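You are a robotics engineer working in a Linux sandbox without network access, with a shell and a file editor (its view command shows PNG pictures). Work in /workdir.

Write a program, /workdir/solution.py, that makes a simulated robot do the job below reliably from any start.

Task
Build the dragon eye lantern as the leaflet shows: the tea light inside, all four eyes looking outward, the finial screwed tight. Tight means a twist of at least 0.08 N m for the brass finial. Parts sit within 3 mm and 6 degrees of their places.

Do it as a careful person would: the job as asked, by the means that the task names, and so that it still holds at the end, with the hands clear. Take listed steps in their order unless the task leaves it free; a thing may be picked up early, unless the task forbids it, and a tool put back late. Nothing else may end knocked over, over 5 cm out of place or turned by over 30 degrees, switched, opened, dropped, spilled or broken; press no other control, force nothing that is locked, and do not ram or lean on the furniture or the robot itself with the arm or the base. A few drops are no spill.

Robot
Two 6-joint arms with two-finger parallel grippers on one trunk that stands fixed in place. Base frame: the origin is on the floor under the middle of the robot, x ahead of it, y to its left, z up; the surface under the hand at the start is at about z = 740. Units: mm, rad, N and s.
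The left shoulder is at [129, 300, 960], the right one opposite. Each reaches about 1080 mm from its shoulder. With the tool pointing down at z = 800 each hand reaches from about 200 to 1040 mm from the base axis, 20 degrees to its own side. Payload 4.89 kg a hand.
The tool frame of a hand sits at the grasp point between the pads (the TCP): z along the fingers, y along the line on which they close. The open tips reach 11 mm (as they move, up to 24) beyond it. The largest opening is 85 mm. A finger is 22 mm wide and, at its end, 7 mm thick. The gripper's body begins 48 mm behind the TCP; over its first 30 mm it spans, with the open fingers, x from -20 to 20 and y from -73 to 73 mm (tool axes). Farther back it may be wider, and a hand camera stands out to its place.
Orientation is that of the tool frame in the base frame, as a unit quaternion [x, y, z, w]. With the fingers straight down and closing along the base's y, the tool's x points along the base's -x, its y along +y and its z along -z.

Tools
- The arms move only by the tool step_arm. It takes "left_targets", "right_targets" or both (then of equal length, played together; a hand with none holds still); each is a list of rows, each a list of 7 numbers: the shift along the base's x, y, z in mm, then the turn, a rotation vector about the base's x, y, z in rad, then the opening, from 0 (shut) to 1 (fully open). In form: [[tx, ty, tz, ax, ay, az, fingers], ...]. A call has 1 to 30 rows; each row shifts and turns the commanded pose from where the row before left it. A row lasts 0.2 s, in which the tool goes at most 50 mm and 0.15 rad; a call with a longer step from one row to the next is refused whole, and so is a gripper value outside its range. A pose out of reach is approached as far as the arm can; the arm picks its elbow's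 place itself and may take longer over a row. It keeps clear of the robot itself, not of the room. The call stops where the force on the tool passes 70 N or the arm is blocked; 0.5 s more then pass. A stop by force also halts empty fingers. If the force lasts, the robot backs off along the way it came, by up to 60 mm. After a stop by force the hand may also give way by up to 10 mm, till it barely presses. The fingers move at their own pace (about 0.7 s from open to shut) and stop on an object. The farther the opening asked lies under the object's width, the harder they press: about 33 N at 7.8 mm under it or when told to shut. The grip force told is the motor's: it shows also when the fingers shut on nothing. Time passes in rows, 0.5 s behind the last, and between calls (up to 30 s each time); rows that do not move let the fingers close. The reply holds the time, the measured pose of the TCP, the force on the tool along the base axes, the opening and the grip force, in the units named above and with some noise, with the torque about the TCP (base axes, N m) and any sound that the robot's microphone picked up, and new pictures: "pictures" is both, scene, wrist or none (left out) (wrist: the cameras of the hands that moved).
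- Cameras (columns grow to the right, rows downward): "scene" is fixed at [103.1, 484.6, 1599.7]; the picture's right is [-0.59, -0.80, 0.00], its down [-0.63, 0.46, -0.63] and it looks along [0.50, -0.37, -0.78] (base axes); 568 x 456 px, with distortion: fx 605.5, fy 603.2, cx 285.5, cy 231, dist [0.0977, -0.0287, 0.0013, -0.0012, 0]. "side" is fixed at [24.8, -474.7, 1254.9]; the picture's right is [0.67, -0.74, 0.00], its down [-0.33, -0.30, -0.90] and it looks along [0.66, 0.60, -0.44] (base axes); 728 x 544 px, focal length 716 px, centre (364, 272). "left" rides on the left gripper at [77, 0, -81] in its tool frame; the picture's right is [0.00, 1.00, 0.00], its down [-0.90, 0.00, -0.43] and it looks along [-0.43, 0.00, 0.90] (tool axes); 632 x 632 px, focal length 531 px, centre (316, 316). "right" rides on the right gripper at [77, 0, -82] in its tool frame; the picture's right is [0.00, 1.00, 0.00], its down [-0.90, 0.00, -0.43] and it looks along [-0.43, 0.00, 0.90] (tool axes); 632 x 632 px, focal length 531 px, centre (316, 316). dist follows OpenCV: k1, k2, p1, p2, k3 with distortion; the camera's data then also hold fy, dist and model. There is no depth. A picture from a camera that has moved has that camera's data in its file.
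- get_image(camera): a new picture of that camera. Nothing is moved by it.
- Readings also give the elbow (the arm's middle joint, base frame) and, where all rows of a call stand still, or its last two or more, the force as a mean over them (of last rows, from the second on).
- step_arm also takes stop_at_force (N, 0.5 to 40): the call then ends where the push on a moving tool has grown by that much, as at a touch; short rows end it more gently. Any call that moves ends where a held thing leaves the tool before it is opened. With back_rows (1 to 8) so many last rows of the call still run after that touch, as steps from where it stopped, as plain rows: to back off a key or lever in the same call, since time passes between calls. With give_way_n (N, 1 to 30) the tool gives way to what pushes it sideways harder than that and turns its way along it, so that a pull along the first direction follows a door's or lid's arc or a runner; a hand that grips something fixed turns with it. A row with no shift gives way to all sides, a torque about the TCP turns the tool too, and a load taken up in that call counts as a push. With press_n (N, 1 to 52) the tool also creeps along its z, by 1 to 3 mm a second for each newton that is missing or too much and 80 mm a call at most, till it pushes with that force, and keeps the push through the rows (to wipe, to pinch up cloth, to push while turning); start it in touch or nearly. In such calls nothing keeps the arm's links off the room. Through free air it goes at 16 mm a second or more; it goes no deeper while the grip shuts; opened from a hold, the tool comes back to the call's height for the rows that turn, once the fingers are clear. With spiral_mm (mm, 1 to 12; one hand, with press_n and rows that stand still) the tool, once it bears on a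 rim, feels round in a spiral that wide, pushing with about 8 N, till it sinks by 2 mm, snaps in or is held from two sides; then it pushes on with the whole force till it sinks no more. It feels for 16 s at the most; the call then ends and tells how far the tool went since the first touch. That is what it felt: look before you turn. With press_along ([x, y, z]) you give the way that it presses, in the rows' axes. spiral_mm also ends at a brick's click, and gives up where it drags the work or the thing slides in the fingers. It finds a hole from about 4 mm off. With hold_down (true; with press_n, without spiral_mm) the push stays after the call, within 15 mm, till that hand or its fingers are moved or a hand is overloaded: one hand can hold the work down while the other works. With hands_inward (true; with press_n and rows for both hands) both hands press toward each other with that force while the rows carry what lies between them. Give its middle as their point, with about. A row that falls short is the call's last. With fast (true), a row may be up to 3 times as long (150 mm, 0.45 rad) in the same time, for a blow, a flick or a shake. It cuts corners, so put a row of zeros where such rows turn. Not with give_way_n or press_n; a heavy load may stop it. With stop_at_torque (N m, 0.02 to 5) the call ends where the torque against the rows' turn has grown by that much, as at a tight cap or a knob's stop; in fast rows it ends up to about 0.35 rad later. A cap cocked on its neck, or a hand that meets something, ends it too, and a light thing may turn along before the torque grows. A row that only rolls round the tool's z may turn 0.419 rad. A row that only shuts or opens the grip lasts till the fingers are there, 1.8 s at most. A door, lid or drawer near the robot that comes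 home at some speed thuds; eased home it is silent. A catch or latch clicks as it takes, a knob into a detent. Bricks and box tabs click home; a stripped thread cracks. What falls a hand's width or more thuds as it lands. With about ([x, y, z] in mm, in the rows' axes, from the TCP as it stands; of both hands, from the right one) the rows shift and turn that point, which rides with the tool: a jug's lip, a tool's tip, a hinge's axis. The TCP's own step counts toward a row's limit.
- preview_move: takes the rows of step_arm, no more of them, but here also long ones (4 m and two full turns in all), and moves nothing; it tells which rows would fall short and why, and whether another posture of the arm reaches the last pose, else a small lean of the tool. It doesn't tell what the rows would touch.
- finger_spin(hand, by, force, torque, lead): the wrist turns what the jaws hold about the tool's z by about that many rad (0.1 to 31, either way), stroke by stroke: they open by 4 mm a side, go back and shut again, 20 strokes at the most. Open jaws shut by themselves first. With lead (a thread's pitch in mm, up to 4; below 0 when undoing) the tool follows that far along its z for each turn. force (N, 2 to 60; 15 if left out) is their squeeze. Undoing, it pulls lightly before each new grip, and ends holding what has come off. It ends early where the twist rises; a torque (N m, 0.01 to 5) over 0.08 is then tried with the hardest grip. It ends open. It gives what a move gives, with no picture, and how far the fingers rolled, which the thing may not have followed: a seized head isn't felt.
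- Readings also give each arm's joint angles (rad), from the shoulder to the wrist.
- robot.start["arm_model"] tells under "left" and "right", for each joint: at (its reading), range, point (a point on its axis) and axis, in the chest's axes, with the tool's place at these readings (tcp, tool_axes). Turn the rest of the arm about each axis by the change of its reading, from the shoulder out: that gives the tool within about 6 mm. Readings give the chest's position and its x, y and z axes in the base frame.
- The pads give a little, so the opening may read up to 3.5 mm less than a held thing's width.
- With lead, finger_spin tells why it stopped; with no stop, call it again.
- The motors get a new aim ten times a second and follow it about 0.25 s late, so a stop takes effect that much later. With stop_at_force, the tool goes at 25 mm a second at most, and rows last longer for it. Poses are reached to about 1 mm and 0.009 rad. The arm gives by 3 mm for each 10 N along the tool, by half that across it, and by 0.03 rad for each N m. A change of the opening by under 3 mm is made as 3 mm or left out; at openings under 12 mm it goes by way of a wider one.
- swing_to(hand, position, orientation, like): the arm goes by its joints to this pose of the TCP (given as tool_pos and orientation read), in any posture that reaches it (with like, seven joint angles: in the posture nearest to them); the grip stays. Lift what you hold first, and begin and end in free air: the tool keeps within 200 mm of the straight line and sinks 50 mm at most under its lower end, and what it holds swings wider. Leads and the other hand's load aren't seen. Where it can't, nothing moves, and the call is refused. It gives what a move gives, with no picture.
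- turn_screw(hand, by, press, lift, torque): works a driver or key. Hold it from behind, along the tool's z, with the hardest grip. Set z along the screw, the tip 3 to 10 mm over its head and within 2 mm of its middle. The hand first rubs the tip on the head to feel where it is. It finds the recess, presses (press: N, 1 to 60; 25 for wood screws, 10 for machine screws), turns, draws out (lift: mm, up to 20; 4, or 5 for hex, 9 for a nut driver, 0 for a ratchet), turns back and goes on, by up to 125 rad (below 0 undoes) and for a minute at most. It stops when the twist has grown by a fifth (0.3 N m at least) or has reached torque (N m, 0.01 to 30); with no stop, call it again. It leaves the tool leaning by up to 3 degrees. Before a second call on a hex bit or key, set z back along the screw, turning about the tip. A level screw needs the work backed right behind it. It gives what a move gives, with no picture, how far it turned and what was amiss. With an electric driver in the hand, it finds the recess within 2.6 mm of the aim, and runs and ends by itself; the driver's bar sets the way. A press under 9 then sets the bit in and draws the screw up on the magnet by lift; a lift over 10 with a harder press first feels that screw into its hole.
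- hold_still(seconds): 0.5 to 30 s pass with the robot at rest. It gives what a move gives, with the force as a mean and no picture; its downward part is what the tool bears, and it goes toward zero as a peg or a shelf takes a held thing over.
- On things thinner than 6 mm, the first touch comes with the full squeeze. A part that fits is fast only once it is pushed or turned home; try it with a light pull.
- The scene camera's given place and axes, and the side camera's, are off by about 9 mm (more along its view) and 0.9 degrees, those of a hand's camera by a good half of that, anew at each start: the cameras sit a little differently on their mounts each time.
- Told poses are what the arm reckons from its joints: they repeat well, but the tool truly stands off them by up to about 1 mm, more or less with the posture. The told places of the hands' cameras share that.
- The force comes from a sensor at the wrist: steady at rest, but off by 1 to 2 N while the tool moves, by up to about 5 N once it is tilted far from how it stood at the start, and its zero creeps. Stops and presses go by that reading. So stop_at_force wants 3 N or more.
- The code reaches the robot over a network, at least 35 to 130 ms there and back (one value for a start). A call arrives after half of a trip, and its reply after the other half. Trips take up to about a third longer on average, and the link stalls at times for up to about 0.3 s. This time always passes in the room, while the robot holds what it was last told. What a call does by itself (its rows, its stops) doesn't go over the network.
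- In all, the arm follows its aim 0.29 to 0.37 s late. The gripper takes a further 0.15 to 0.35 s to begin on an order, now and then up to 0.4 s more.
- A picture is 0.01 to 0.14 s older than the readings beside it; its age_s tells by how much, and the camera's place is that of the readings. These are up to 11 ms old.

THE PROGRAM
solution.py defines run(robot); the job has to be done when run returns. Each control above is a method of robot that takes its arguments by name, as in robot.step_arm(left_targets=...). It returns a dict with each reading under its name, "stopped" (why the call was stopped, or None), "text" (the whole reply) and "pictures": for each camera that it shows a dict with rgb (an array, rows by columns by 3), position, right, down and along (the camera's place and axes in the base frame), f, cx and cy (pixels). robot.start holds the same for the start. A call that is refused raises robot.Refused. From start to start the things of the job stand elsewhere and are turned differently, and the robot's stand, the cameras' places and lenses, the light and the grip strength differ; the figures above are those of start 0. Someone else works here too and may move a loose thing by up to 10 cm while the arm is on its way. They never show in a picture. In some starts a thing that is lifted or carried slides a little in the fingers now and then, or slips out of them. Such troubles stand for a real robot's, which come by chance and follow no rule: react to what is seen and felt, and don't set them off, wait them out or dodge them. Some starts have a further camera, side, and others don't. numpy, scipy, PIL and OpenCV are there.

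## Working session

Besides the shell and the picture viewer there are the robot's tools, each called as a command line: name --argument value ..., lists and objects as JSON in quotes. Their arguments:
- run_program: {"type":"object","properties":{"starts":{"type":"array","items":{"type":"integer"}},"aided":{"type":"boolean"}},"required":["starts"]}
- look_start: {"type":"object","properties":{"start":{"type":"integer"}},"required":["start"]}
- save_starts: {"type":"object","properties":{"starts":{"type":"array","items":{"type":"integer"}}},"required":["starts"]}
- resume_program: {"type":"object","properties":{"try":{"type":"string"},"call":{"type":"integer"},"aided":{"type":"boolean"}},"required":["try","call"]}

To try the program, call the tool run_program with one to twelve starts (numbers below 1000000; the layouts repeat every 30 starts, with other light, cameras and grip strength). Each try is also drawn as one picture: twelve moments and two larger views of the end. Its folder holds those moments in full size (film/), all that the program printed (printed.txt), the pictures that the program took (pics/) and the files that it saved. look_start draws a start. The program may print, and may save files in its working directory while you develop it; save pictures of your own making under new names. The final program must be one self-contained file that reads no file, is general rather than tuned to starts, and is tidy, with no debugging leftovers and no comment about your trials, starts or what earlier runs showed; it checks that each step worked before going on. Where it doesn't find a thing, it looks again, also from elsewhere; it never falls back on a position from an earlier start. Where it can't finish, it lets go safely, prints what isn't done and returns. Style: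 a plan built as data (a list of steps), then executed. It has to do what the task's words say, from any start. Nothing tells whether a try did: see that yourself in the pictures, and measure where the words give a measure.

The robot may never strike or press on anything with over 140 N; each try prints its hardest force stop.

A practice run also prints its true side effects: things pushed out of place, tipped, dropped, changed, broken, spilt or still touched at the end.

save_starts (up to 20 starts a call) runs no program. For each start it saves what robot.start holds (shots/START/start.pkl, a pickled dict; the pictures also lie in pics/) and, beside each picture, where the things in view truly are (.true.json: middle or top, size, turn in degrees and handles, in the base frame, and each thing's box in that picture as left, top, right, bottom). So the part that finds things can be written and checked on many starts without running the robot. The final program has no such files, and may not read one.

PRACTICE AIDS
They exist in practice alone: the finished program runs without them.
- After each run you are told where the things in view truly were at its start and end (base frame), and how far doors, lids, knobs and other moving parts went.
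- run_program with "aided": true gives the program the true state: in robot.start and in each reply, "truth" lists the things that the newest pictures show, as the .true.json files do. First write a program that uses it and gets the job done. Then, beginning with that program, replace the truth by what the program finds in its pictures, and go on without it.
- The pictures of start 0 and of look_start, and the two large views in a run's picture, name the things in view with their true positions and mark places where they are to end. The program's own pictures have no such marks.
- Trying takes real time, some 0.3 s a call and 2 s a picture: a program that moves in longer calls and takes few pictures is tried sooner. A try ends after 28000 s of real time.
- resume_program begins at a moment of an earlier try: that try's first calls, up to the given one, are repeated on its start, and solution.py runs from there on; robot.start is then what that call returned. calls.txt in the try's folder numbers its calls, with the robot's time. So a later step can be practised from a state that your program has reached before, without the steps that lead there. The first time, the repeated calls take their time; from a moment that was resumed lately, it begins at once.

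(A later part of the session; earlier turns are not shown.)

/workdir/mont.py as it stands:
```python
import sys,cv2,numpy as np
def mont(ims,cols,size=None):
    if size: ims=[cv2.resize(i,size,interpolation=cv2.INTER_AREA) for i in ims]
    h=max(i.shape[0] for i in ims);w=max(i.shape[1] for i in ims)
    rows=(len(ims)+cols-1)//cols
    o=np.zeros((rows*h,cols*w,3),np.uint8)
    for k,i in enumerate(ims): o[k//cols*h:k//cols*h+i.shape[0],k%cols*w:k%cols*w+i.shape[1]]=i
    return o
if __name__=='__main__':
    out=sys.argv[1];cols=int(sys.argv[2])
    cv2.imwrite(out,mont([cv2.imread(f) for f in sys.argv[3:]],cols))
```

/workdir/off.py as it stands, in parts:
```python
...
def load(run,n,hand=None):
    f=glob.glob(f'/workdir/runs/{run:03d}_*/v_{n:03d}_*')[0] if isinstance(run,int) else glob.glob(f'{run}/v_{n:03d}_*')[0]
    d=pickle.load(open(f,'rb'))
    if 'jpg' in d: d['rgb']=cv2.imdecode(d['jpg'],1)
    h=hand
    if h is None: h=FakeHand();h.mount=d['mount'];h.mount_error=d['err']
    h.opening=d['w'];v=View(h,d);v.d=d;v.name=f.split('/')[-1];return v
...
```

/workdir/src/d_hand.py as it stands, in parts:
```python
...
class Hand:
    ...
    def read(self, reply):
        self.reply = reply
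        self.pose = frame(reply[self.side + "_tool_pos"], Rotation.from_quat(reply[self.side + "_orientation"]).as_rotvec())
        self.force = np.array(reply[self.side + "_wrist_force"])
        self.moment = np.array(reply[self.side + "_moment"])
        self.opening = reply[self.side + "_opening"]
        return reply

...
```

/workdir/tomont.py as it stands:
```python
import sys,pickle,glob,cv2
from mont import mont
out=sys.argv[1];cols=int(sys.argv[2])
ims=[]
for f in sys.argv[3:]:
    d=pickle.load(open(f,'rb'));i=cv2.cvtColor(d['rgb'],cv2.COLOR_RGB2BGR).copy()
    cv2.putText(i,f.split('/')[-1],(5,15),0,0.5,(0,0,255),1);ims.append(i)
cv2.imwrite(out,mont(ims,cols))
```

run_program --starts '[2,3,5,8,12,13,17,20,23,26,29]' --aided true

```text
start 2: the program ran to its end; ended at 31 s after 24 calls; force stops 0; side effects: none; picture: runs/010_start2/film.png
truly, at the start (base frame, mm): lantern base middle [643.0, 141.0, 754.0], turned 105.0 degrees; electric tea light middle [463.0, 102.0, 761.0], turned -141.0 degrees; grooved post middle [471.0, 5.0, 802.0], turned -88.0 degrees; eye pane middle [465.0, 335.0, 793.0], turned -97.0 degrees; grooved post middle [519.0, 6.0, 802.0], turned -88.0 degrees; eye pane middle [514.0, 329.0, 793.0], turned -97.0 degrees; grooved post middle [567.0, 8.0, 802.0], turned -88.0 degrees; eye pane middle [564.0, 323.0, 793.0], turned -97.0 degrees; grooved post middle [615.0, 10.0, 802.0], turned -88.0 degrees; eye pane middle [613.0, 316.0, 793.0], turned -97.0 degrees; lantern roof middle [550.0, -172.0, 772.0], turned -84.0 degrees; brass finial middle [749.0, 293.0, 755.0], turned 67.0 degrees; pane holder middle [545.0, 325.0, 753.0], turned -97.0 degrees; post holder middle [543.0, 7.0, 753.0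], turned -88.0 degrees; leaflet middle [936.0, 34.0, 873.0], turned -81.0 degrees; spacer pillar middle [580.0, -365.0, 776.0], turned -90.0 degrees
truly, at the end (base frame, mm): lantern base middle [643.0, 141.0, 754.0], turned 105.0 degrees; electric tea light middle [463.0, 102.0, 761.0], turned -141.0 degrees; grooved post middle [471.0, 5.0, 802.0], turned -88.0 degrees; eye pane middle [465.0, 335.0, 793.0], turned -97.0 degrees; grooved post middle [519.0, 6.0, 802.0], turned -88.0 degrees; eye pane middle [514.0, 329.0, 793.0], turned -97.0 degrees; grooved post middle [567.0, 8.0, 802.0], turned -88.0 degrees; eye pane middle [564.0, 323.0, 793.0], turned -97.0 degrees; grooved post middle [615.0, 10.0, 802.0], turned -88.0 degrees; eye pane middle [613.0, 316.0, 793.0], turned -97.0 degrees; lantern roof middle [550.0, -172.0, 772.0], turned -84.0 degrees; brass finial middle [749.0, 293.0, 755.0], turned 67.0 degrees; post holder middle [543.0, 7.0, 753.0], turned -88.0 degrees; pane holder middle [545.0, 325.0, 753.0], turned -97.0 degrees; leaflet middle [936.0, 34.0, 873.0], turned -81.0 degrees; thick washer middle [528.0, -494.0, 759.0], turned -90.0 degrees
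right None
True None 0.29883915843536657 [-0.3, -0.295, 0.0, 1.981, 1.688, 1.569, -0.298] 0.40000000000009095
True None 0.18535423517442545 [-0.183, 0.279, 0.0, 1.41, 1.688, 1.574, -0.183] 0.6000000000000227
True None -0.24064560704693005 [0.243, 0.436, 0.0, 1.194, 1.632, 1.574, 0.244] 0.7000000000000455
True None -0.5691721778812386 [0.569, 0.735, 0.0, 0.717, 1.45, 1.569, 0.572] 0.7000000000000455
True None -0.7541346652284189 [0.754, 0.41, 0.0, 1.234, 1.644, 1.569, 0.757] 0.599999999999909
True None -0.36032527852543605 [0.358, -0.047, 0.0, 1.778, 1.73, 1.567, 0.356] 0.6000000000000227
True None [617.17 141.19 900.48] 0.2096950138237048
True None [633.46 117.   900.48] 0.4777482297051847
True None [655.19 172.98 928.58] 0.5249211744535387
True None [655.61 109.19 928.58] 1.2138531529460863
True None [633.82 165.14 900.48] 0.9180231533460983
[642.89 140.69 740.33] rot [  0.     0.   104.29] 0.85111445 [ 5.49 -3.38 -9.21] rot [-0.26 -0.5   0.11]

start 3: the program ran to its end; ended at 30 s after 24 calls; force stops 0; side effects: none; picture: runs/010_start3/film.png
truly, at the start (base frame, mm): lantern base middle [595.0, 206.0, 754.0], turned 68.0 degrees; electric tea light middle [774.0, 55.0, 761.0], turned 93.0 degrees; grooved post middle [548.0, 10.0, 802.0], turned -86.0 degrees; eye pane middle [541.0, 363.0, 793.0], turned -93.0 degrees; grooved post middle [596.0, 13.0, 802.0], turned -86.0 degrees; eye pane middle [591.0, 360.0, 793.0], turned -93.0 degrees; grooved post middle [644.0, 16.0, 802.0], turned -86.0 degrees; eye pane middle [641.0, 357.0, 793.0], turned -93.0 degrees; grooved post middle [692.0, 19.0, 802.0], turned -86.0 degrees; eye pane middle [691.0, 355.0, 793.0], turned -93.0 degrees; lantern roof middle [609.0, -147.0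, 772.0], turned -155.0 degrees; brass finial middle [684.0, 476.0, 755.0], turned 95.0 degrees; post holder middle [620.0, 14.0, 753.0], turned -86.0 degrees; pane holder middle [621.0, 359.0, 753.0], turned -93.0 degrees
truly, at the end (base frame, mm): lantern base middle [595.0, 206.0, 754.0], turned 68.0 degrees; electric tea light middle [774.0, 55.0, 761.0], turned 93.0 degrees; grooved post middle [548.0, 10.0, 802.0], turned -86.0 degrees; eye pane middle [541.0, 363.0, 793.0], turned -93.0 degrees; grooved post middle [596.0, 13.0, 802.0], turned -86.0 degrees; eye pane middle [591.0, 360.0, 793.0], turned -93.0 degrees; grooved post middle [644.0, 16.0, 802.0], turned -86.0 degrees; eye pane middle [641.0, 357.0, 793.0], turned -93.0 degrees; grooved post middle [692.0, 19.0, 802.0], turned -86.0 degrees; eye pane middle [691.0, 355.0, 793.0], turned -93.0 degrees; lantern roof middle [609.0, -147.0, 772.0], turned -155.0 degrees; brass finial middle [684.0, 476.0, 755.0], turned 95.0 degrees; pane holder middle [621.0, 359.0, 753.0], turned -93.0 degrees; post holder middle [620.0, 14.0, 753.0], turned -86.0 degrees; leaflet middle [932.0, 107.0, 873.0], turned -95.0 degrees; thick washer middle [528.0, -444.0, 759.0], turned -90.0 degrees
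right None
True None 0.2984614566930682 [-0.298, -0.293, 0.0, 1.977, 1.686, 1.571, -0.297] 0.5
True None 0.18513230651774396 [-0.183, 0.278, 0.0, 1.414, 1.693, 1.573, -0.182] 0.39999999999997726
True None -0.2408008627277001 [0.239, 0.44, 0.0, 1.189, 1.627, 1.567, 0.243] 0.5
True None -0.5692597457466506 [0.569, 0.738, 0.0, 0.712, 1.447, 1.569, 0.564] 0.7000000000000028
True None -0.7542009670288572 [0.754, 0.412, 0.0, 1.227, 1.639, 1.569, 0.757] 0.5
True None -0.36052230082370845 [0.361, -0.045, 0.0, 1.773, 1.726, 1.573, 0.361] 0.5
True None [568.37 205.37 899.85] 0.5324994347081713
True None [585.94 180.95 899.85] 0.6538777979471888
True None [607.63 236.66 928.35] 0.45474542366741844
True None [606.39 174.86 928.35] 1.093543668380903
True None [584.76 230.59 899.85] 0.8538777979472343
[594.97 206.43 740.58] rot [ 0.    0.   67.75] 0.9306697 [2.38 0.55 9.85] rot [-0.18 -0.38 -0.06]

start 5: the program ran to its end; ended at 30 s after 24 calls; force stops 0; side effects: none; picture: runs/010_start5/film.png
truly, at the start (base frame, mm): lantern base middle [532.0, 196.0, 754.0], turned -173.0 degrees; electric tea light middle [681.0, 69.0, 761.0], turned 97.0 degrees; grooved post middle [461.0, 5.0, 802.0], turned -79.0 degrees; eye pane middle [495.0, 437.0, 793.0], turned -114.0 degrees; grooved post middle [508.0, 14.0, 802.0], turned -79.0 degrees; eye pane middle [540.0, 417.0, 793.0], turned -114.0 degrees; grooved post middle [555.0, 23.0, 802.0], turned -79.0 degrees; eye pane middle [586.0, 396.0, 793.0], turned -114.0 degrees; grooved post middle [602.0, 32.0, 802.0], turned -79.0 degrees; eye pane middle [632.0, 376.0, 793.0], turned -114.0 degrees; lantern roof middle [649.0, -165.0, 772.0], turned 68.0 degrees; brass finial middle [429.0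, 199.0, 755.0], turned 0.0 degrees; pane holder middle [568.0, 404.0, 753.0], turned -114.0 degrees; post holder middle [531.0, 19.0, 753.0], turned -79.0 degrees; spacer pillar middle [530.0, -315.0, 776.0], turned -90.0 degrees; leaflet middle [877.0, 149.0, 873.0], turned -85.0 degrees
truly, at the end (base frame, mm): lantern base middle [532.0, 196.0, 754.0], turned -173.0 degrees; electric tea light middle [681.0, 69.0, 761.0], turned 97.0 degrees; grooved post middle [461.0, 5.0, 802.0], turned -79.0 degrees; eye pane middle [495.0, 437.0, 793.0], turned -114.0 degrees; grooved post middle [508.0, 14.0, 802.0], turned -79.0 degrees; eye pane middle [540.0, 417.0, 793.0], turned -114.0 degrees; grooved post middle [555.0, 23.0, 802.0], turned -79.0 degrees; eye pane middle [586.0, 396.0, 793.0], turned -114.0 degrees; grooved post middle [602.0, 32.0, 802.0], turned -79.0 degrees; eye pane middle [632.0, 376.0, 793.0], turned -114.0 degrees; lantern roof middle [649.0, -165.0, 772.0], turned 68.0 degrees; brass finial middle [429.0, 199.0, 755.0], turned 0.0 degrees; pane holder middle [568.0, 404.0, 753.0], turned -114.0 degrees; post holder middle [531.0, 19.0, 753.0], turned -79.0 degrees; leaflet middle [877.0, 149.0, 873.0], turned -85.0 degrees; thick washer middle [478.0, -444.0, 759.0], turned -90.0 degrees
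right None
True None 0.2995404549574998 [-0.302, -0.297, 0.0, 1.981, 1.688, 1.569, -0.3] 0.6000000000000227
True None 0.18581061890283695 [-0.185, 0.281, 0.0, 1.407, 1.684, 1.571, -0.183] 0.8000000000000114
True None -0.24017599743115484 [0.243, 0.442, 0.0, 1.183, 1.62, 1.578, 0.244] 0.39999999999997726
True None -0.5687760888997345 [0.569, 0.733, 0.0, 0.721, 1.456, 1.573, 0.567] 0.20000000000004547
True None -0.7537000572408483 [0.756, 0.41, 0.0, 1.232, 1.644, 1.573, 0.757] 0.30000000000001137
True None -0.35964876117256095 [0.361, -0.045, 0.0, 1.777, 1.731, 1.574, 0.358] 0.5
True None [505.3  196.16 900.07] 0.4377362890743939
True None [522.17 171.18 900.07] 0.32506472867908087
True None [543.89 227.02 928.57] 0.31973941144036644
True None [544.19 165.1  928.57] 0.472141466602352
True None [522.48 220.94 900.07] 0.533891708672968
[532.8  196.37 739.86] rot [  -0.     -0.   -172.92] 0.9473471 [-2.18 -0.34 -5.61] rot [ 0.1  -0.44 -0.26]

start 8: the program ran to its end; ended at 32 s after 24 calls; force stops 0; side effects: none; picture: runs/010_start8/film.png
truly, at the start (base frame, mm): lantern base middle [680.0, 147.0, 754.0], turned -73.0 degrees; electric tea light middle [518.0, 54.0, 761.0], turned -107.0 degrees; grooved post middle [589.0, 25.0, 802.0], turned -89.0 degrees; eye pane middle [502.0, 393.0, 793.0], turned -90.0 degrees; grooved post middle [637.0, 25.0, 802.0], turned -89.0 degrees; eye pane middle [552.0, 394.0, 793.0], turned -90.0 degrees; grooved post middle [685.0, 25.0, 802.0], turned -89.0 degrees; eye pane middle [602.0, 394.0, 793.0], turned -90.0 degrees; grooved post middle [733.0, 26.0, 802.0], turned -89.0 degrees; eye pane middle [652.0, 394.0, 793.0], turned -90.0 degrees; lantern roof middle [667.0, -139.0, 772.0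], turned 180.0 degrees; brass finial middle [816.0, 274.0, 755.0], turned 110.0 degrees; post holder middle [661.0, 25.0, 753.0], turned -89.0 degrees; pane holder middle [583.0, 394.0, 753.0], turned -90.0 degrees; spacer pillar middle [630.0, -315.0, 776.0], turned -90.0 degrees; nylon bush middle [578.0, -306.0, 761.0], turned -90.0 degrees
truly, at the end (base frame, mm): lantern base middle [680.0, 147.0, 754.0], turned -73.0 degrees; electric tea light middle [518.0, 54.0, 761.0], turned -107.0 degrees; grooved post middle [589.0, 25.0, 802.0], turned -89.0 degrees; eye pane middle [502.0, 393.0, 793.0], turned -90.0 degrees; grooved post middle [637.0, 25.0, 802.0], turned -89.0 degrees; eye pane middle [552.0, 394.0, 793.0], turned -90.0 degrees; grooved post middle [685.0, 25.0, 802.0], turned -89.0 degrees; eye pane middle [602.0, 394.0, 793.0], turned -90.0 degrees; grooved post middle [733.0, 26.0, 802.0], turned -89.0 degrees; eye pane middle [652.0, 394.0, 793.0], turned -90.0 degrees; lantern roof middle [667.0, -139.0, 772.0], turned 180.0 degrees; brass finial middle [816.0, 274.0, 755.0], turned 110.0 degrees; post holder middle [661.0, 25.0, 753.0], turned -89.0 degrees; pane holder middle [583.0, 394.0, 753.0], turned -90.0 degrees; leaflet middle [981.0, 124.0, 873.0], turned -87.0 degrees; thick washer middle [578.0, -444.0, 759.0], turned -90.0 degrees
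right None
True None 0.29893914247816966 [-0.3, -0.293, 0.0, 1.979, 1.684, 1.571, -0.302] 0.10000000000002274
True None 0.18545563764490777 [-0.185, 0.276, 0.0, 1.419, 1.696, 1.571, -0.188] 0.599999999999909
True None -0.24042993991580497 [0.241, 0.44, 0.0, 1.19, 1.627, 1.571, 0.239] 0.599999999999909
True None -0.5689241725929728 [0.571, 0.737, 0.0, 0.714, 1.447, 1.571, 0.569] 0.8999999999999773
True None -0.7538171779145855 [0.756, 0.408, 0.0, 1.237, 1.651, 1.571, 0.759] 0.6999999999999886
True None -0.35997410485950704 [0.358, -0.047, 0.0, 1.78, 1.73, 1.567, 0.36] 0.8999999999999773
True None [653.18 146.76 900.08] 0.5367470026074841
True None [670.5  121.92 900.08] 0.7154759994400166
True None [692.23 177.76 928.64] 0.2691859774695331
True None [691.76 116.06 928.64] 0.6422970410183808
True None [670.06 171.91 900.08] 1.1191371504056633
[679.44 146.37 740.03] rot [  0.     0.   -73.25] 0.9487306 [  1.27   4.18 -12.25] rot [-0.64  0.29  0.07]

start 12: the program ran to its end; ended at 30 s after 24 calls; force stops 0; side effects: none; picture: runs/010_start12/film.png
truly, at the start (base frame, mm): lantern base middle [677.0, 143.0, 754.0], turned -2.0 degrees; electric tea light middle [584.0, -55.0, 761.0], turned 14.0 degrees; grooved post middle [667.0, 27.0, 802.0], turned -121.0 degrees; eye pane middle [611.0, 306.0, 793.0], turned -83.0 degrees; grooved post middle [708.0, 2.0, 802.0], turned -121.0 degrees; eye pane middle [661.0, 312.0, 793.0], turned -83.0 degrees; grooved post middle [749.0, -23.0, 802.0], turned -121.0 degrees; eye pane middle [710.0, 318.0, 793.0], turned -83.0 degrees; grooved post middle [790.0, -48.0, 802.0], turned -121.0 degrees; eye pane middle [760.0, 324.0, 793.0], turned -83.0 degrees; lantern roof middle [784.0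, -192.0, 772.0], turned 161.0 degrees; brass finial middle [831.0, 339.0, 755.0], turned 158.0 degrees; post holder middle [729.0, -11.0, 753.0], turned -121.0 degrees; pane holder middle [691.0, 315.0, 753.0], turned -83.0 degrees
truly, at the end (base frame, mm): lantern base middle [677.0, 143.0, 754.0], turned -2.0 degrees; electric tea light middle [584.0, -55.0, 761.0], turned 14.0 degrees; grooved post middle [667.0, 27.0, 802.0], turned -121.0 degrees; eye pane middle [611.0, 306.0, 793.0], turned -83.0 degrees; grooved post middle [708.0, 2.0, 802.0], turned -121.0 degrees; eye pane middle [661.0, 312.0, 793.0], turned -83.0 degrees; grooved post middle [749.0, -23.0, 802.0], turned -121.0 degrees; eye pane middle [710.0, 318.0, 793.0], turned -83.0 degrees; grooved post middle [790.0, -48.0, 802.0], turned -121.0 degrees; eye pane middle [760.0, 324.0, 793.0], turned -83.0 degrees; lantern roof middle [784.0, -192.0, 772.0], turned 161.0 degrees; brass finial middle [831.0, 339.0, 755.0], turned 158.0 degrees; pane holder middle [691.0, 315.0, 753.0], turned -83.0 degrees; post holder middle [729.0, -11.0, 753.0], turned -121.0 degrees; leaflet middle [1017.0, 135.0, 873.0], turned -106.0 degrees; thick washer middle [628.0, -494.0, 759.0], turned -90.0 degrees
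right None
True None 0.2990824799418661 [-0.298, -0.295, 0.0, 1.979, 1.686, 1.571, -0.298] 0.5
True None 0.18555823345301697 [-0.185, 0.284, 0.0, 1.403, 1.681, 1.573, -0.183] 0.7000000000000455
True None -0.2402958740220345 [0.241, 0.436, 0.0, 1.194, 1.634, 1.573, 0.244] 0.2999999999999545
True None -0.5687941613694398 [0.569, 0.74, 0.0, 0.707, 1.443, 1.571, 0.572] 1.0
True None -0.7536629019425385 [0.754, 0.414, 0.0, 1.227, 1.641, 1.571, 0.757] 0.6000000000000227
True None -0.35977062226488676 [0.361, -0.049, 0.0, 1.782, 1.737, 1.573, 0.358] 0.40000000000009095
True None [650.96 142.43 900.12] 0.4422293839699023
True None [668.1  118.52 900.12] 0.719589485640455
True None [689.85 174.34 928.34] 0.7576238646951197
True None [688.69 111.21 928.34] 0.4139116361094324
True None [667.03 167.06 900.12] 1.2797398797599726
[676.99 143.46 740.1 ] rot [ 0.    0.   -1.96] 0.95227647 [-0.08  4.05  0.77] rot [-0.29  0.26  0.02]

start 13: the program ran to its end; ended at 32 s after 24 calls; force stops 0; side effects: none; picture: runs/010_start13/film.png
truly, at the start (base frame, mm): lantern base middle [596.0, 119.0, 754.0], turned -84.0 degrees; electric tea light middle [572.0, -167.0, 761.0], turned 74.0 degrees; grooved post middle [581.0, -28.0, 802.0], turned -94.0 degrees; eye pane middle [557.0, 354.0, 793.0], turned -101.0 degrees; grooved post middle [629.0, -32.0, 802.0], turned -94.0 degrees; eye pane middle [607.0, 344.0, 793.0], turned -101.0 degrees; grooved post middle [677.0, -35.0, 802.0], turned -94.0 degrees; eye pane middle [656.0, 335.0, 793.0], turned -101.0 degrees; grooved post middle [725.0, -39.0, 802.0], turned -94.0 degrees; eye pane middle [705.0, 325.0, 793.0], turned -101.0 degrees; lantern roof middle [810.0, -167.0, 772.0], turned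 -1.0 degrees; brass finial middle [712.0, 197.0, 755.0], turned 105.0 degrees; pane holder middle [637.0, 338.0, 753.0], turned -101.0 degrees; post holder middle [653.0, -34.0, 753.0], turned -94.0 degrees; leaflet middle [879.0, 194.0, 873.0], turned -94.0 degrees; nylon bush middle [578.0, -356.0, 761.0], turned -90.0 degrees
truly, at the end (base frame, mm): lantern base middle [596.0, 119.0, 754.0], turned -84.0 degrees; electric tea light middle [572.0, -167.0, 761.0], turned 74.0 degrees; grooved post middle [581.0, -28.0, 802.0], turned -94.0 degrees; eye pane middle [557.0, 354.0, 793.0], turned -101.0 degrees; grooved post middle [629.0, -32.0, 802.0], turned -94.0 degrees; eye pane middle [607.0, 344.0, 793.0], turned -101.0 degrees; grooved post middle [677.0, -35.0, 802.0], turned -94.0 degrees; eye pane middle [656.0, 335.0, 793.0], turned -101.0 degrees; grooved post middle [725.0, -39.0, 802.0], turned -94.0 degrees; eye pane middle [705.0, 325.0, 793.0], turned -101.0 degrees; lantern roof middle [810.0, -167.0, 772.0], turned -1.0 degrees; brass finial middle [712.0, 197.0, 755.0], turned 105.0 degrees; post holder middle [653.0, -34.0, 753.0], turned -94.0 degrees; pane holder middle [637.0, 338.0, 753.0], turned -101.0 degrees; leaflet middle [879.0, 194.0, 873.0], turned -94.0 degrees; thick washer middle [578.0, -494.0, 759.0], turned -90.0 degrees
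right None
True None 0.29859849835095265 [-0.298, -0.291, 0.0, 1.979, 1.688, 1.571, -0.3] 0.599999999999909
True None 0.18526298185788947 [-0.187, 0.278, 0.0, 1.414, 1.688, 1.567, -0.188] 0.7000000000000455
True None -0.24053912443169836 [0.243, 0.438, 0.0, 1.19, 1.628, 1.573, 0.241] 0.5999999999999943
True None -0.5689633977278108 [0.571, 0.737, 0.0, 0.716, 1.449, 1.573, 0.569] 0.7000000000000455
True None -0.7538239336520228 [0.756, 0.41, 0.0, 1.23, 1.641, 1.573, 0.763] 0.6999999999999886
True None -0.3600989813441274 [0.363, -0.047, 0.0, 1.78, 1.735, 1.573, 0.361] 0.5999999999999943
True None [569.56 119.28 900.31] 0.38097525577087765
True None [586.16  94.46 900.31] 0.45911868771236186
True None [607.88 150.36 928.68] 0.8232678588517501
True None [608.42  87.85 928.68] 0.7487082828872076
True None [586.68 143.74 900.31] 1.1949506124726668
[595.69 118.9  740.07] rot [  0.     0.   -83.81] 0.9371143 [-6.62 -1.5   1.08] rot [-0.43  0.65  0.18]

start 17: the program ran to its end; ended at 30 s after 24 calls; force stops 0; side effects: none; picture: runs/010_start17/film.png
truly, at the start (base frame, mm): lantern base middle [652.0, 129.0, 754.0], turned -63.0 degrees; electric tea light middle [636.0, -108.0, 761.0], turned 131.0 degrees; grooved post middle [513.0, -18.0, 802.0], turned -88.0 degrees; eye pane middle [531.0, 312.0, 793.0], turned -63.0 degrees; grooved post middle [561.0, -17.0, 802.0], turned -88.0 degrees; eye pane middle [575.0, 335.0, 793.0], turned -63.0 degrees; grooved post middle [609.0, -15.0, 802.0], turned -88.0 degrees; eye pane middle [620.0, 358.0, 793.0], turned -63.0 degrees; grooved post middle [657.0, -14.0, 802.0], turned -88.0 degrees; eye pane middle [664.0, 380.0, 793.0], turned -63.0 degrees; lantern roof middle [633.0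, -228.0, 772.0], turned -113.0 degrees; brass finial middle [755.0, 350.0, 755.0], turned 86.0 degrees; post holder middle [585.0, -16.0, 753.0], turned -88.0 degrees; pane holder middle [602.0, 349.0, 753.0], turned -63.0 degrees; leaflet middle [889.0, 82.0, 873.0], turned -78.0 degrees; spacer pillar middle [580.0, -365.0, 776.0], turned -90.0 degrees
truly, at the end (base frame, mm): lantern base middle [652.0, 129.0, 754.0], turned -63.0 degrees; electric tea light middle [636.0, -108.0, 761.0], turned 131.0 degrees; grooved post middle [513.0, -18.0, 802.0], turned -88.0 degrees; eye pane middle [531.0, 312.0, 793.0], turned -63.0 degrees; grooved post middle [561.0, -17.0, 802.0], turned -88.0 degrees; eye pane middle [575.0, 335.0, 793.0], turned -63.0 degrees; grooved post middle [609.0, -15.0, 802.0], turned -88.0 degrees; eye pane middle [620.0, 358.0, 793.0], turned -63.0 degrees; grooved post middle [657.0, -14.0, 802.0], turned -88.0 degrees; eye pane middle [664.0, 380.0, 793.0], turned -63.0 degrees; lantern roof middle [633.0, -228.0, 772.0], turned -113.0 degrees; brass finial middle [755.0, 350.0, 755.0], turned 86.0 degrees; post holder middle [585.0, -16.0, 753.0], turned -88.0 degrees; pane holder middle [602.0, 349.0, 753.0], turned -63.0 degrees; leaflet middle [889.0, 82.0, 873.0], turned -78.0 degrees; thick washer middle [528.0, -494.0, 759.0], turned -90.0 degrees
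right None
True None 0.2993603541545247 [-0.298, -0.293, 0.0, 1.979, 1.686, 1.571, -0.298] 0.10000000000002274
True None 0.18567883329371276 [-0.185, 0.276, 0.0, 1.414, 1.691, 1.569, -0.185] 0.5
True None -0.24035618058809577 [0.239, 0.436, 0.0, 1.196, 1.628, 1.569, 0.241] 0.8999999999999773
True None -0.5689545295112031 [0.569, 0.733, 0.0, 0.719, 1.45, 1.571, 0.564] 0.7000000000000455
True None -0.7539140189022087 [0.754, 0.41, 0.0, 1.232, 1.641, 1.571, 0.757] 0.5
True None -0.3599245557771082 [0.36, -0.047, 0.0, 1.777, 1.728, 1.571, 0.358] 0.8000000000000114
True None [626.   128.89 900.16] 0.19042639685559948
True None [642.68 104.73 900.16] 0.6300002363178834
True None [664.42 160.57 928.36] 0.681766090172232
True None [664.17  97.33 928.36] 0.8349534829258118
True None [642.48 153.19 900.16] 1.4351202684132431
[651.7  128.87 740.13] rot [  0.     0.   -62.63] 0.90316564 [6.26 1.72 5.07] rot [-0.29 -0.03 -0.4 ]

start 20: the program ran to its end; ended at 29 s after 24 calls; force stops 0; side effects: none; picture: runs/010_start20/film.png
truly, at the start (base frame, mm): lantern base middle [718.0, 175.0, 754.0], turned -86.0 degrees; electric tea light middle [569.0, -194.0, 761.0], turned 12.0 degrees; grooved post middle [503.0, 62.0, 802.0], turned -94.0 degrees; eye pane middle [600.0, 341.0, 793.0], turned -96.0 degrees; grooved post middle [551.0, 59.0, 802.0], turned -94.0 degrees; eye pane middle [649.0, 336.0, 793.0], turned -96.0 degrees; grooved post middle [599.0, 55.0, 802.0], turned -94.0 degrees; eye pane middle [699.0, 331.0, 793.0], turned -96.0 degrees; grooved post middle [647.0, 52.0, 802.0], turned -94.0 degrees; eye pane middle [749.0, 326.0, 793.0], turned -96.0 degrees; lantern roof middle [568.0, -50.0, 772.0], turned -5.0 degrees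; brass finial middle [609.0, 138.0, 755.0], turned -117.0 degrees; post holder middle [575.0, 57.0, 753.0], turned -94.0 degrees; pane holder middle [680.0, 333.0, 753.0], turned -96.0 degrees; peg board middle [650.0, -425.0, 755.0], turned -90.0 degrees
truly, at the end (base frame, mm): lantern base middle [718.0, 175.0, 754.0], turned -86.0 degrees; electric tea light middle [569.0, -194.0, 761.0], turned 12.0 degrees; grooved post middle [503.0, 62.0, 802.0], turned -94.0 degrees; eye pane middle [600.0, 341.0, 793.0], turned -96.0 degrees; grooved post middle [551.0, 59.0, 802.0], turned -94.0 degrees; eye pane middle [649.0, 336.0, 793.0], turned -96.0 degrees; grooved post middle [599.0, 55.0, 802.0], turned -94.0 degrees; eye pane middle [699.0, 331.0, 793.0], turned -96.0 degrees; grooved post middle [647.0, 52.0, 802.0], turned -94.0 degrees; eye pane middle [749.0, 326.0, 793.0], turned -96.0 degrees; lantern roof middle [568.0, -50.0, 772.0], turned -5.0 degrees; brass finial middle [609.0, 138.0, 755.0], turned -117.0 degrees; pane holder middle [680.0, 333.0, 753.0], turned -96.0 degrees; leaflet middle [942.0, 204.0, 873.0], turned -102.0 degrees; post holder middle [575.0, 57.0, 753.0], turned -94.0 degrees; thick washer middle [578.0, -494.0, 759.0], turned -90.0 degrees
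right None
True None 0.29883915843536657 [-0.297, -0.293, 0.0, 1.979, 1.689, 1.571, -0.295] 0.6000000000000227
True None 0.18535423517442545 [-0.187, 0.278, 0.0, 1.414, 1.689, 1.566, -0.194] 0.40000000000009095
True None -0.24064560704693005 [0.239, 0.435, 0.0, 1.197, 1.632, 1.569, 0.234] 0.5
True None -0.5691721778812386 [0.571, 0.733, 0.0, 0.719, 1.452, 1.573, 0.574] 0.7000000000000455
True None -0.7541346652284189 [0.756, 0.41, 0.0, 1.23, 1.642, 1.573, 0.759] 0.5
True None -0.36032527852543605 [0.36, -0.045, 0.0, 1.777, 1.728, 1.569, 0.356] 0.20000000000004547
True None [691.49 175.09 900.35] 0.5508358260879049
True None [708.31 150.32 900.35] 0.650835826087814
True None [730.06 206.27 928.75] 0.4376057101749211
True None [730.23 143.8  928.75] 0.549686116768612
True None [708.48 199.74 900.35] 0.6757584791729414
[718.34 174.88 741.86] rot [  0.     0.   -86.53] 0.93992823 [ -3.54   0.68 -10.79] rot [ 0.42 -0.18  0.49]

start 23: the program ran to its end; ended at 30 s after 24 calls; force stops 0; side effects: none; picture: runs/010_start23/film.png
truly, at the start (base frame, mm): lantern base middle [702.0, 233.0, 754.0], turned -82.0 degrees; electric tea light middle [590.0, -81.0, 761.0], turned 156.0 degrees; grooved post middle [507.0, 109.0, 802.0], turned -92.0 degrees; eye pane middle [619.0, 369.0, 793.0], turned -78.0 degrees; grooved post middle [555.0, 107.0, 802.0], turned -92.0 degrees; eye pane middle [668.0, 380.0, 793.0], turned -78.0 degrees; grooved post middle [603.0, 105.0, 802.0], turned -92.0 degrees; eye pane middle [717.0, 390.0, 793.0], turned -78.0 degrees; grooved post middle [651.0, 103.0, 802.0], turned -92.0 degrees; eye pane middle [766.0, 400.0, 793.0], turned -78.0 degrees; lantern roof middle [715.0, -32.0, 772.0], turned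 40.0 degrees; brass finial middle [530.0, 402.0, 755.0], turned 2.0 degrees; post holder middle [579.0, 106.0, 753.0], turned -92.0 degrees; pane holder middle [698.0, 386.0, 753.0], turned -78.0 degrees; nylon bush middle [578.0, -256.0, 761.0], turned -90.0 degrees; spacer pillar middle [630.0, -265.0, 776.0], turned -90.0 degrees
truly, at the end (base frame, mm): lantern base middle [702.0, 233.0, 754.0], turned -82.0 degrees; electric tea light middle [590.0, -81.0, 761.0], turned 156.0 degrees; grooved post middle [507.0, 109.0, 802.0], turned -92.0 degrees; eye pane middle [619.0, 369.0, 793.0], turned -78.0 degrees; grooved post middle [555.0, 107.0, 802.0], turned -92.0 degrees; eye pane middle [668.0, 380.0, 793.0], turned -78.0 degrees; grooved post middle [603.0, 105.0, 802.0], turned -92.0 degrees; eye pane middle [717.0, 390.0, 793.0], turned -78.0 degrees; grooved post middle [651.0, 103.0, 802.0], turned -92.0 degrees; eye pane middle [766.0, 400.0, 793.0], turned -78.0 degrees; lantern roof middle [715.0, -32.0, 772.0], turned 40.0 degrees; brass finial middle [530.0, 402.0, 755.0], turned 2.0 degrees; pane holder middle [698.0, 386.0, 753.0], turned -78.0 degrees; post holder middle [579.0, 106.0, 753.0], turned -92.0 degrees; leaflet middle [925.0, 125.0, 873.0], turned -89.0 degrees; bridge bar middle [525.0, -570.0, 744.0], turned -88.0 degrees
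right None
True None 0.2990194315511521 [-0.298, -0.293, 0.0, 1.979, 1.686, 1.571, -0.298] 0.30000000000001137
True None 0.18548608191043675 [-0.183, 0.278, 0.0, 1.414, 1.693, 1.576, -0.187] 0.2999999999999545
True None -0.2404654154717769 [0.241, 0.438, 0.0, 1.192, 1.63, 1.574, 0.239] 0.7000000000000455
True None -0.5689937602906472 [0.571, 0.737, 0.0, 0.716, 1.452, 1.574, 0.567] 0.5999999999999943
True None -0.7539207559820071 [0.754, 0.41, 0.0, 1.232, 1.642, 1.571, 0.756] 0.5
True None -0.3600495071502018 [0.36, -0.045, 0.0, 1.775, 1.728, 1.567, 0.36] 0.6999999999999886
True None [675.94 233.31 900.06] 0.40883657142148877
True None [692.27 208.82 900.06] 0.5202815838298989
True None [713.97 264.64 928.3 ] 1.1036959307822372
True None [714.54 201.58 928.3 ] 0.7840063164064759
True None [692.84 257.4  900.06] 0.8437591826849484
[701.07 232.53 740.44] rot [  0.     0.   -81.82] 0.9192618 [ -1.43  -2.81 -11.76] rot [-0.04 -0.07  0.46]

start 26: the program ran to its end; ended at 32 s after 24 calls; force stops 0; side effects: none; picture: runs/010_start26/film.png
truly, at the start (base frame, mm): lantern base middle [608.0, 153.0, 754.0], turned 112.0 degrees; electric tea light middle [434.0, -34.0, 761.0], turned -112.0 degrees; grooved post middle [556.0, -96.0, 802.0], turned -53.0 degrees; eye pane middle [536.0, 314.0, 793.0], turned -75.0 degrees; grooved post middle [594.0, -67.0, 802.0], turned -53.0 degrees; eye pane middle [584.0, 326.0, 793.0], turned -75.0 degrees; grooved post middle [633.0, -38.0, 802.0], turned -53.0 degrees; eye pane middle [632.0, 339.0, 793.0], turned -75.0 degrees; grooved post middle [671.0, -9.0, 802.0], turned -53.0 degrees; eye pane middle [681.0, 351.0, 793.0], turned -75.0 degrees; lantern roof middle [446.0, -236.0,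 772.0], turned 77.0 degrees; brass finial middle [523.0, 453.0, 755.0], turned -40.0 degrees; post holder middle [614.0, -52.0, 753.0], turned -53.0 degrees; pane holder middle [614.0, 334.0, 753.0], turned -75.0 degrees; spacer pillar middle [530.0, -365.0, 776.0], turned -90.0 degrees; nylon bush middle [478.0, -356.0, 761.0], turned -90.0 degrees
truly, at the end (base frame, mm): lantern base middle [608.0, 153.0, 754.0], turned 112.0 degrees; electric tea light middle [434.0, -34.0, 761.0], turned -112.0 degrees; grooved post middle [556.0, -96.0, 802.0], turned -53.0 degrees; eye pane middle [536.0, 314.0, 793.0], turned -75.0 degrees; grooved post middle [594.0, -67.0, 802.0], turned -53.0 degrees; eye pane middle [584.0, 326.0, 793.0], turned -75.0 degrees; grooved post middle [633.0, -38.0, 802.0], turned -53.0 degrees; eye pane middle [632.0, 339.0, 793.0], turned -75.0 degrees; grooved post middle [671.0, -9.0, 802.0], turned -53.0 degrees; eye pane middle [681.0, 351.0, 793.0], turned -75.0 degrees; lantern roof middle [446.0, -236.0, 772.0], turned 77.0 degrees; brass finial middle [523.0, 453.0, 755.0], turned -40.0 degrees; pane holder middle [614.0, 334.0, 753.0], turned -75.0 degrees; post holder middle [614.0, -52.0, 753.0], turned -53.0 degrees; leaflet middle [876.0, 210.0, 873.0], turned -92.0 degrees; thick washer middle [478.0, -494.0, 759.0], turned -90.0 degrees
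right None
True None 0.2993603541545247 [-0.3, -0.293, 0.0, 1.979, 1.688, 1.567, -0.3] 0.30000000000001137
True None 0.18567883329371276 [-0.185, 0.278, 0.0, 1.41, 1.688, 1.571, -0.187] 0.5
True None -0.24035618058809577 [0.241, 0.436, 0.0, 1.194, 1.628, 1.573, 0.239] 0.6000000000000227
True None -0.5689545295112031 [0.571, 0.733, 0.0, 0.721, 1.452, 1.574, 0.569] 1.0
True None -0.7539140189022087 [0.756, 0.41, 0.0, 1.232, 1.642, 1.574, 0.756] 0.30000000000001137
True None -0.3599245557771082 [0.36, -0.049, 0.0, 1.78, 1.731, 1.569, 0.358] 0.6000000000000227
True None [581.89 152.79 900.06] 0.6060783059261041
True None [598.73 128.59 900.06] 0.7095693842946673
True None [620.46 184.42 928.32] 0.8810663122512779
True None [620.03 121.41 928.32] 1.0692647964417574
True None [598.35 177.26 900.06] 0.5602212399311952
[607.06 154.53 740.13] rot [  0.    0.  111.3] 0.9292127 [ 2.45 -2.8  -7.97] rot [-0.06 -0.25  0.07]

start 29: the program ran to its end; ended at 32 s after 24 calls; force stops 0; side effects: none; picture: runs/010_start29/film.png
truly, at the start (base frame, mm): lantern base middle [590.0, 260.0, 754.0], turned 79.0 degrees; electric tea light middle [567.0, 148.0, 761.0], turned -159.0 degrees; grooved post middle [498.0, 78.0, 802.0], turned -95.0 degrees; eye pane middle [509.0, 443.0, 793.0], turned -98.0 degrees; grooved post middle [545.0, 74.0, 802.0], turned -95.0 degrees; eye pane middle [558.0, 435.0, 793.0], turned -98.0 degrees; grooved post middle [593.0, 70.0, 802.0], turned -95.0 degrees; eye pane middle [608.0, 428.0, 793.0], turned -98.0 degrees; grooved post middle [641.0, 66.0, 802.0], turned -95.0 degrees; eye pane middle [657.0, 421.0, 793.0], turned -98.0 degrees; lantern roof middle [693.0, -54.0, 772.0], turned -97.0 degrees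; brass finial middle [437.0, 367.0, 755.0], turned -144.0 degrees; post holder middle [569.0, 72.0, 753.0], turned -95.0 degrees; pane holder middle [588.0, 431.0, 753.0], turned -98.0 degrees
truly, at the end (base frame, mm): lantern base middle [590.0, 260.0, 754.0], turned 79.0 degrees; electric tea light middle [567.0, 148.0, 761.0], turned -159.0 degrees; grooved post middle [498.0, 78.0, 802.0], turned -95.0 degrees; eye pane middle [509.0, 443.0, 793.0], turned -98.0 degrees; grooved post middle [545.0, 74.0, 802.0], turned -95.0 degrees; eye pane middle [558.0, 435.0, 793.0], turned -98.0 degrees; grooved post middle [593.0, 70.0, 802.0], turned -95.0 degrees; eye pane middle [608.0, 428.0, 793.0], turned -98.0 degrees; grooved post middle [641.0, 66.0, 802.0], turned -95.0 degrees; eye pane middle [657.0, 421.0, 793.0], turned -98.0 degrees; lantern roof middle [693.0, -54.0, 772.0], turned -97.0 degrees; brass finial middle [437.0, 367.0, 755.0], turned -144.0 degrees; pane holder middle [588.0, 431.0, 753.0], turned -98.0 degrees; post holder middle [569.0, 72.0, 753.0], turned -95.0 degrees; leaflet middle [879.0, 302.0, 873.0], turned -105.0 degrees; bridge bar middle [475.0, -570.0, 744.0], turned -88.0 degrees
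right None
True None 0.29866171899402977 [-0.298, -0.291, 0.0, 1.979, 1.688, 1.571, -0.297] 0.599999999999909
True None 0.18533517457553478 [-0.183, 0.279, 0.0, 1.412, 1.691, 1.574, -0.188] 0.6000000000000227
True None -0.24036962460259775 [0.241, 0.436, 0.0, 1.194, 1.63, 1.573, 0.244] 0.2999999999999545
True None -0.5687638590122673 [0.569, 0.735, 0.0, 0.717, 1.452, 1.571, 0.564] 0.2999999999999545
True None -0.753566168455331 [0.754, 0.408, 0.0, 1.234, 1.644, 1.571, 0.757] 0.5999999999999943
True None -0.35982021928469493 [0.36, -0.045, 0.0, 1.775, 1.728, 1.569, 0.358] 0.4000000000000057
True None [563.4  260.41 900.43] 0.6310614837601634
True None [579.98 235.35 900.43] 0.4310614837601179
True None [601.72 291.38 928.86] 0.2631285148564757
True None [602.55 228.94 928.86] 0.9437615537746353
True None [580.74 284.94 900.43] 0.9387688761055415
[590.35 260.12 740.07] rot [ 0.    0.   78.82] 0.9308133 [ 5.83  3.11 -9.34] rot [ 0.24 -0.08  0.07]
```

```bash
cd /workdir && cat > tmp.py <<'E'
exec(open('off.py').read())
ims=[]
for s in (2,8,13,20,26,29):
    for n in (1,2,3):
        v=load(f'runs/010_start{s}',n);ims.append(v.image[...,::-1].astype(np.uint8))
cv2.imwrite('v/a.png',mont(ims,6,(316,316)))
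E
python tmp.py; python tomont.py v/b.png 3 runs/010_start13/v_00[0-5]*
```

```text
(no output)
```

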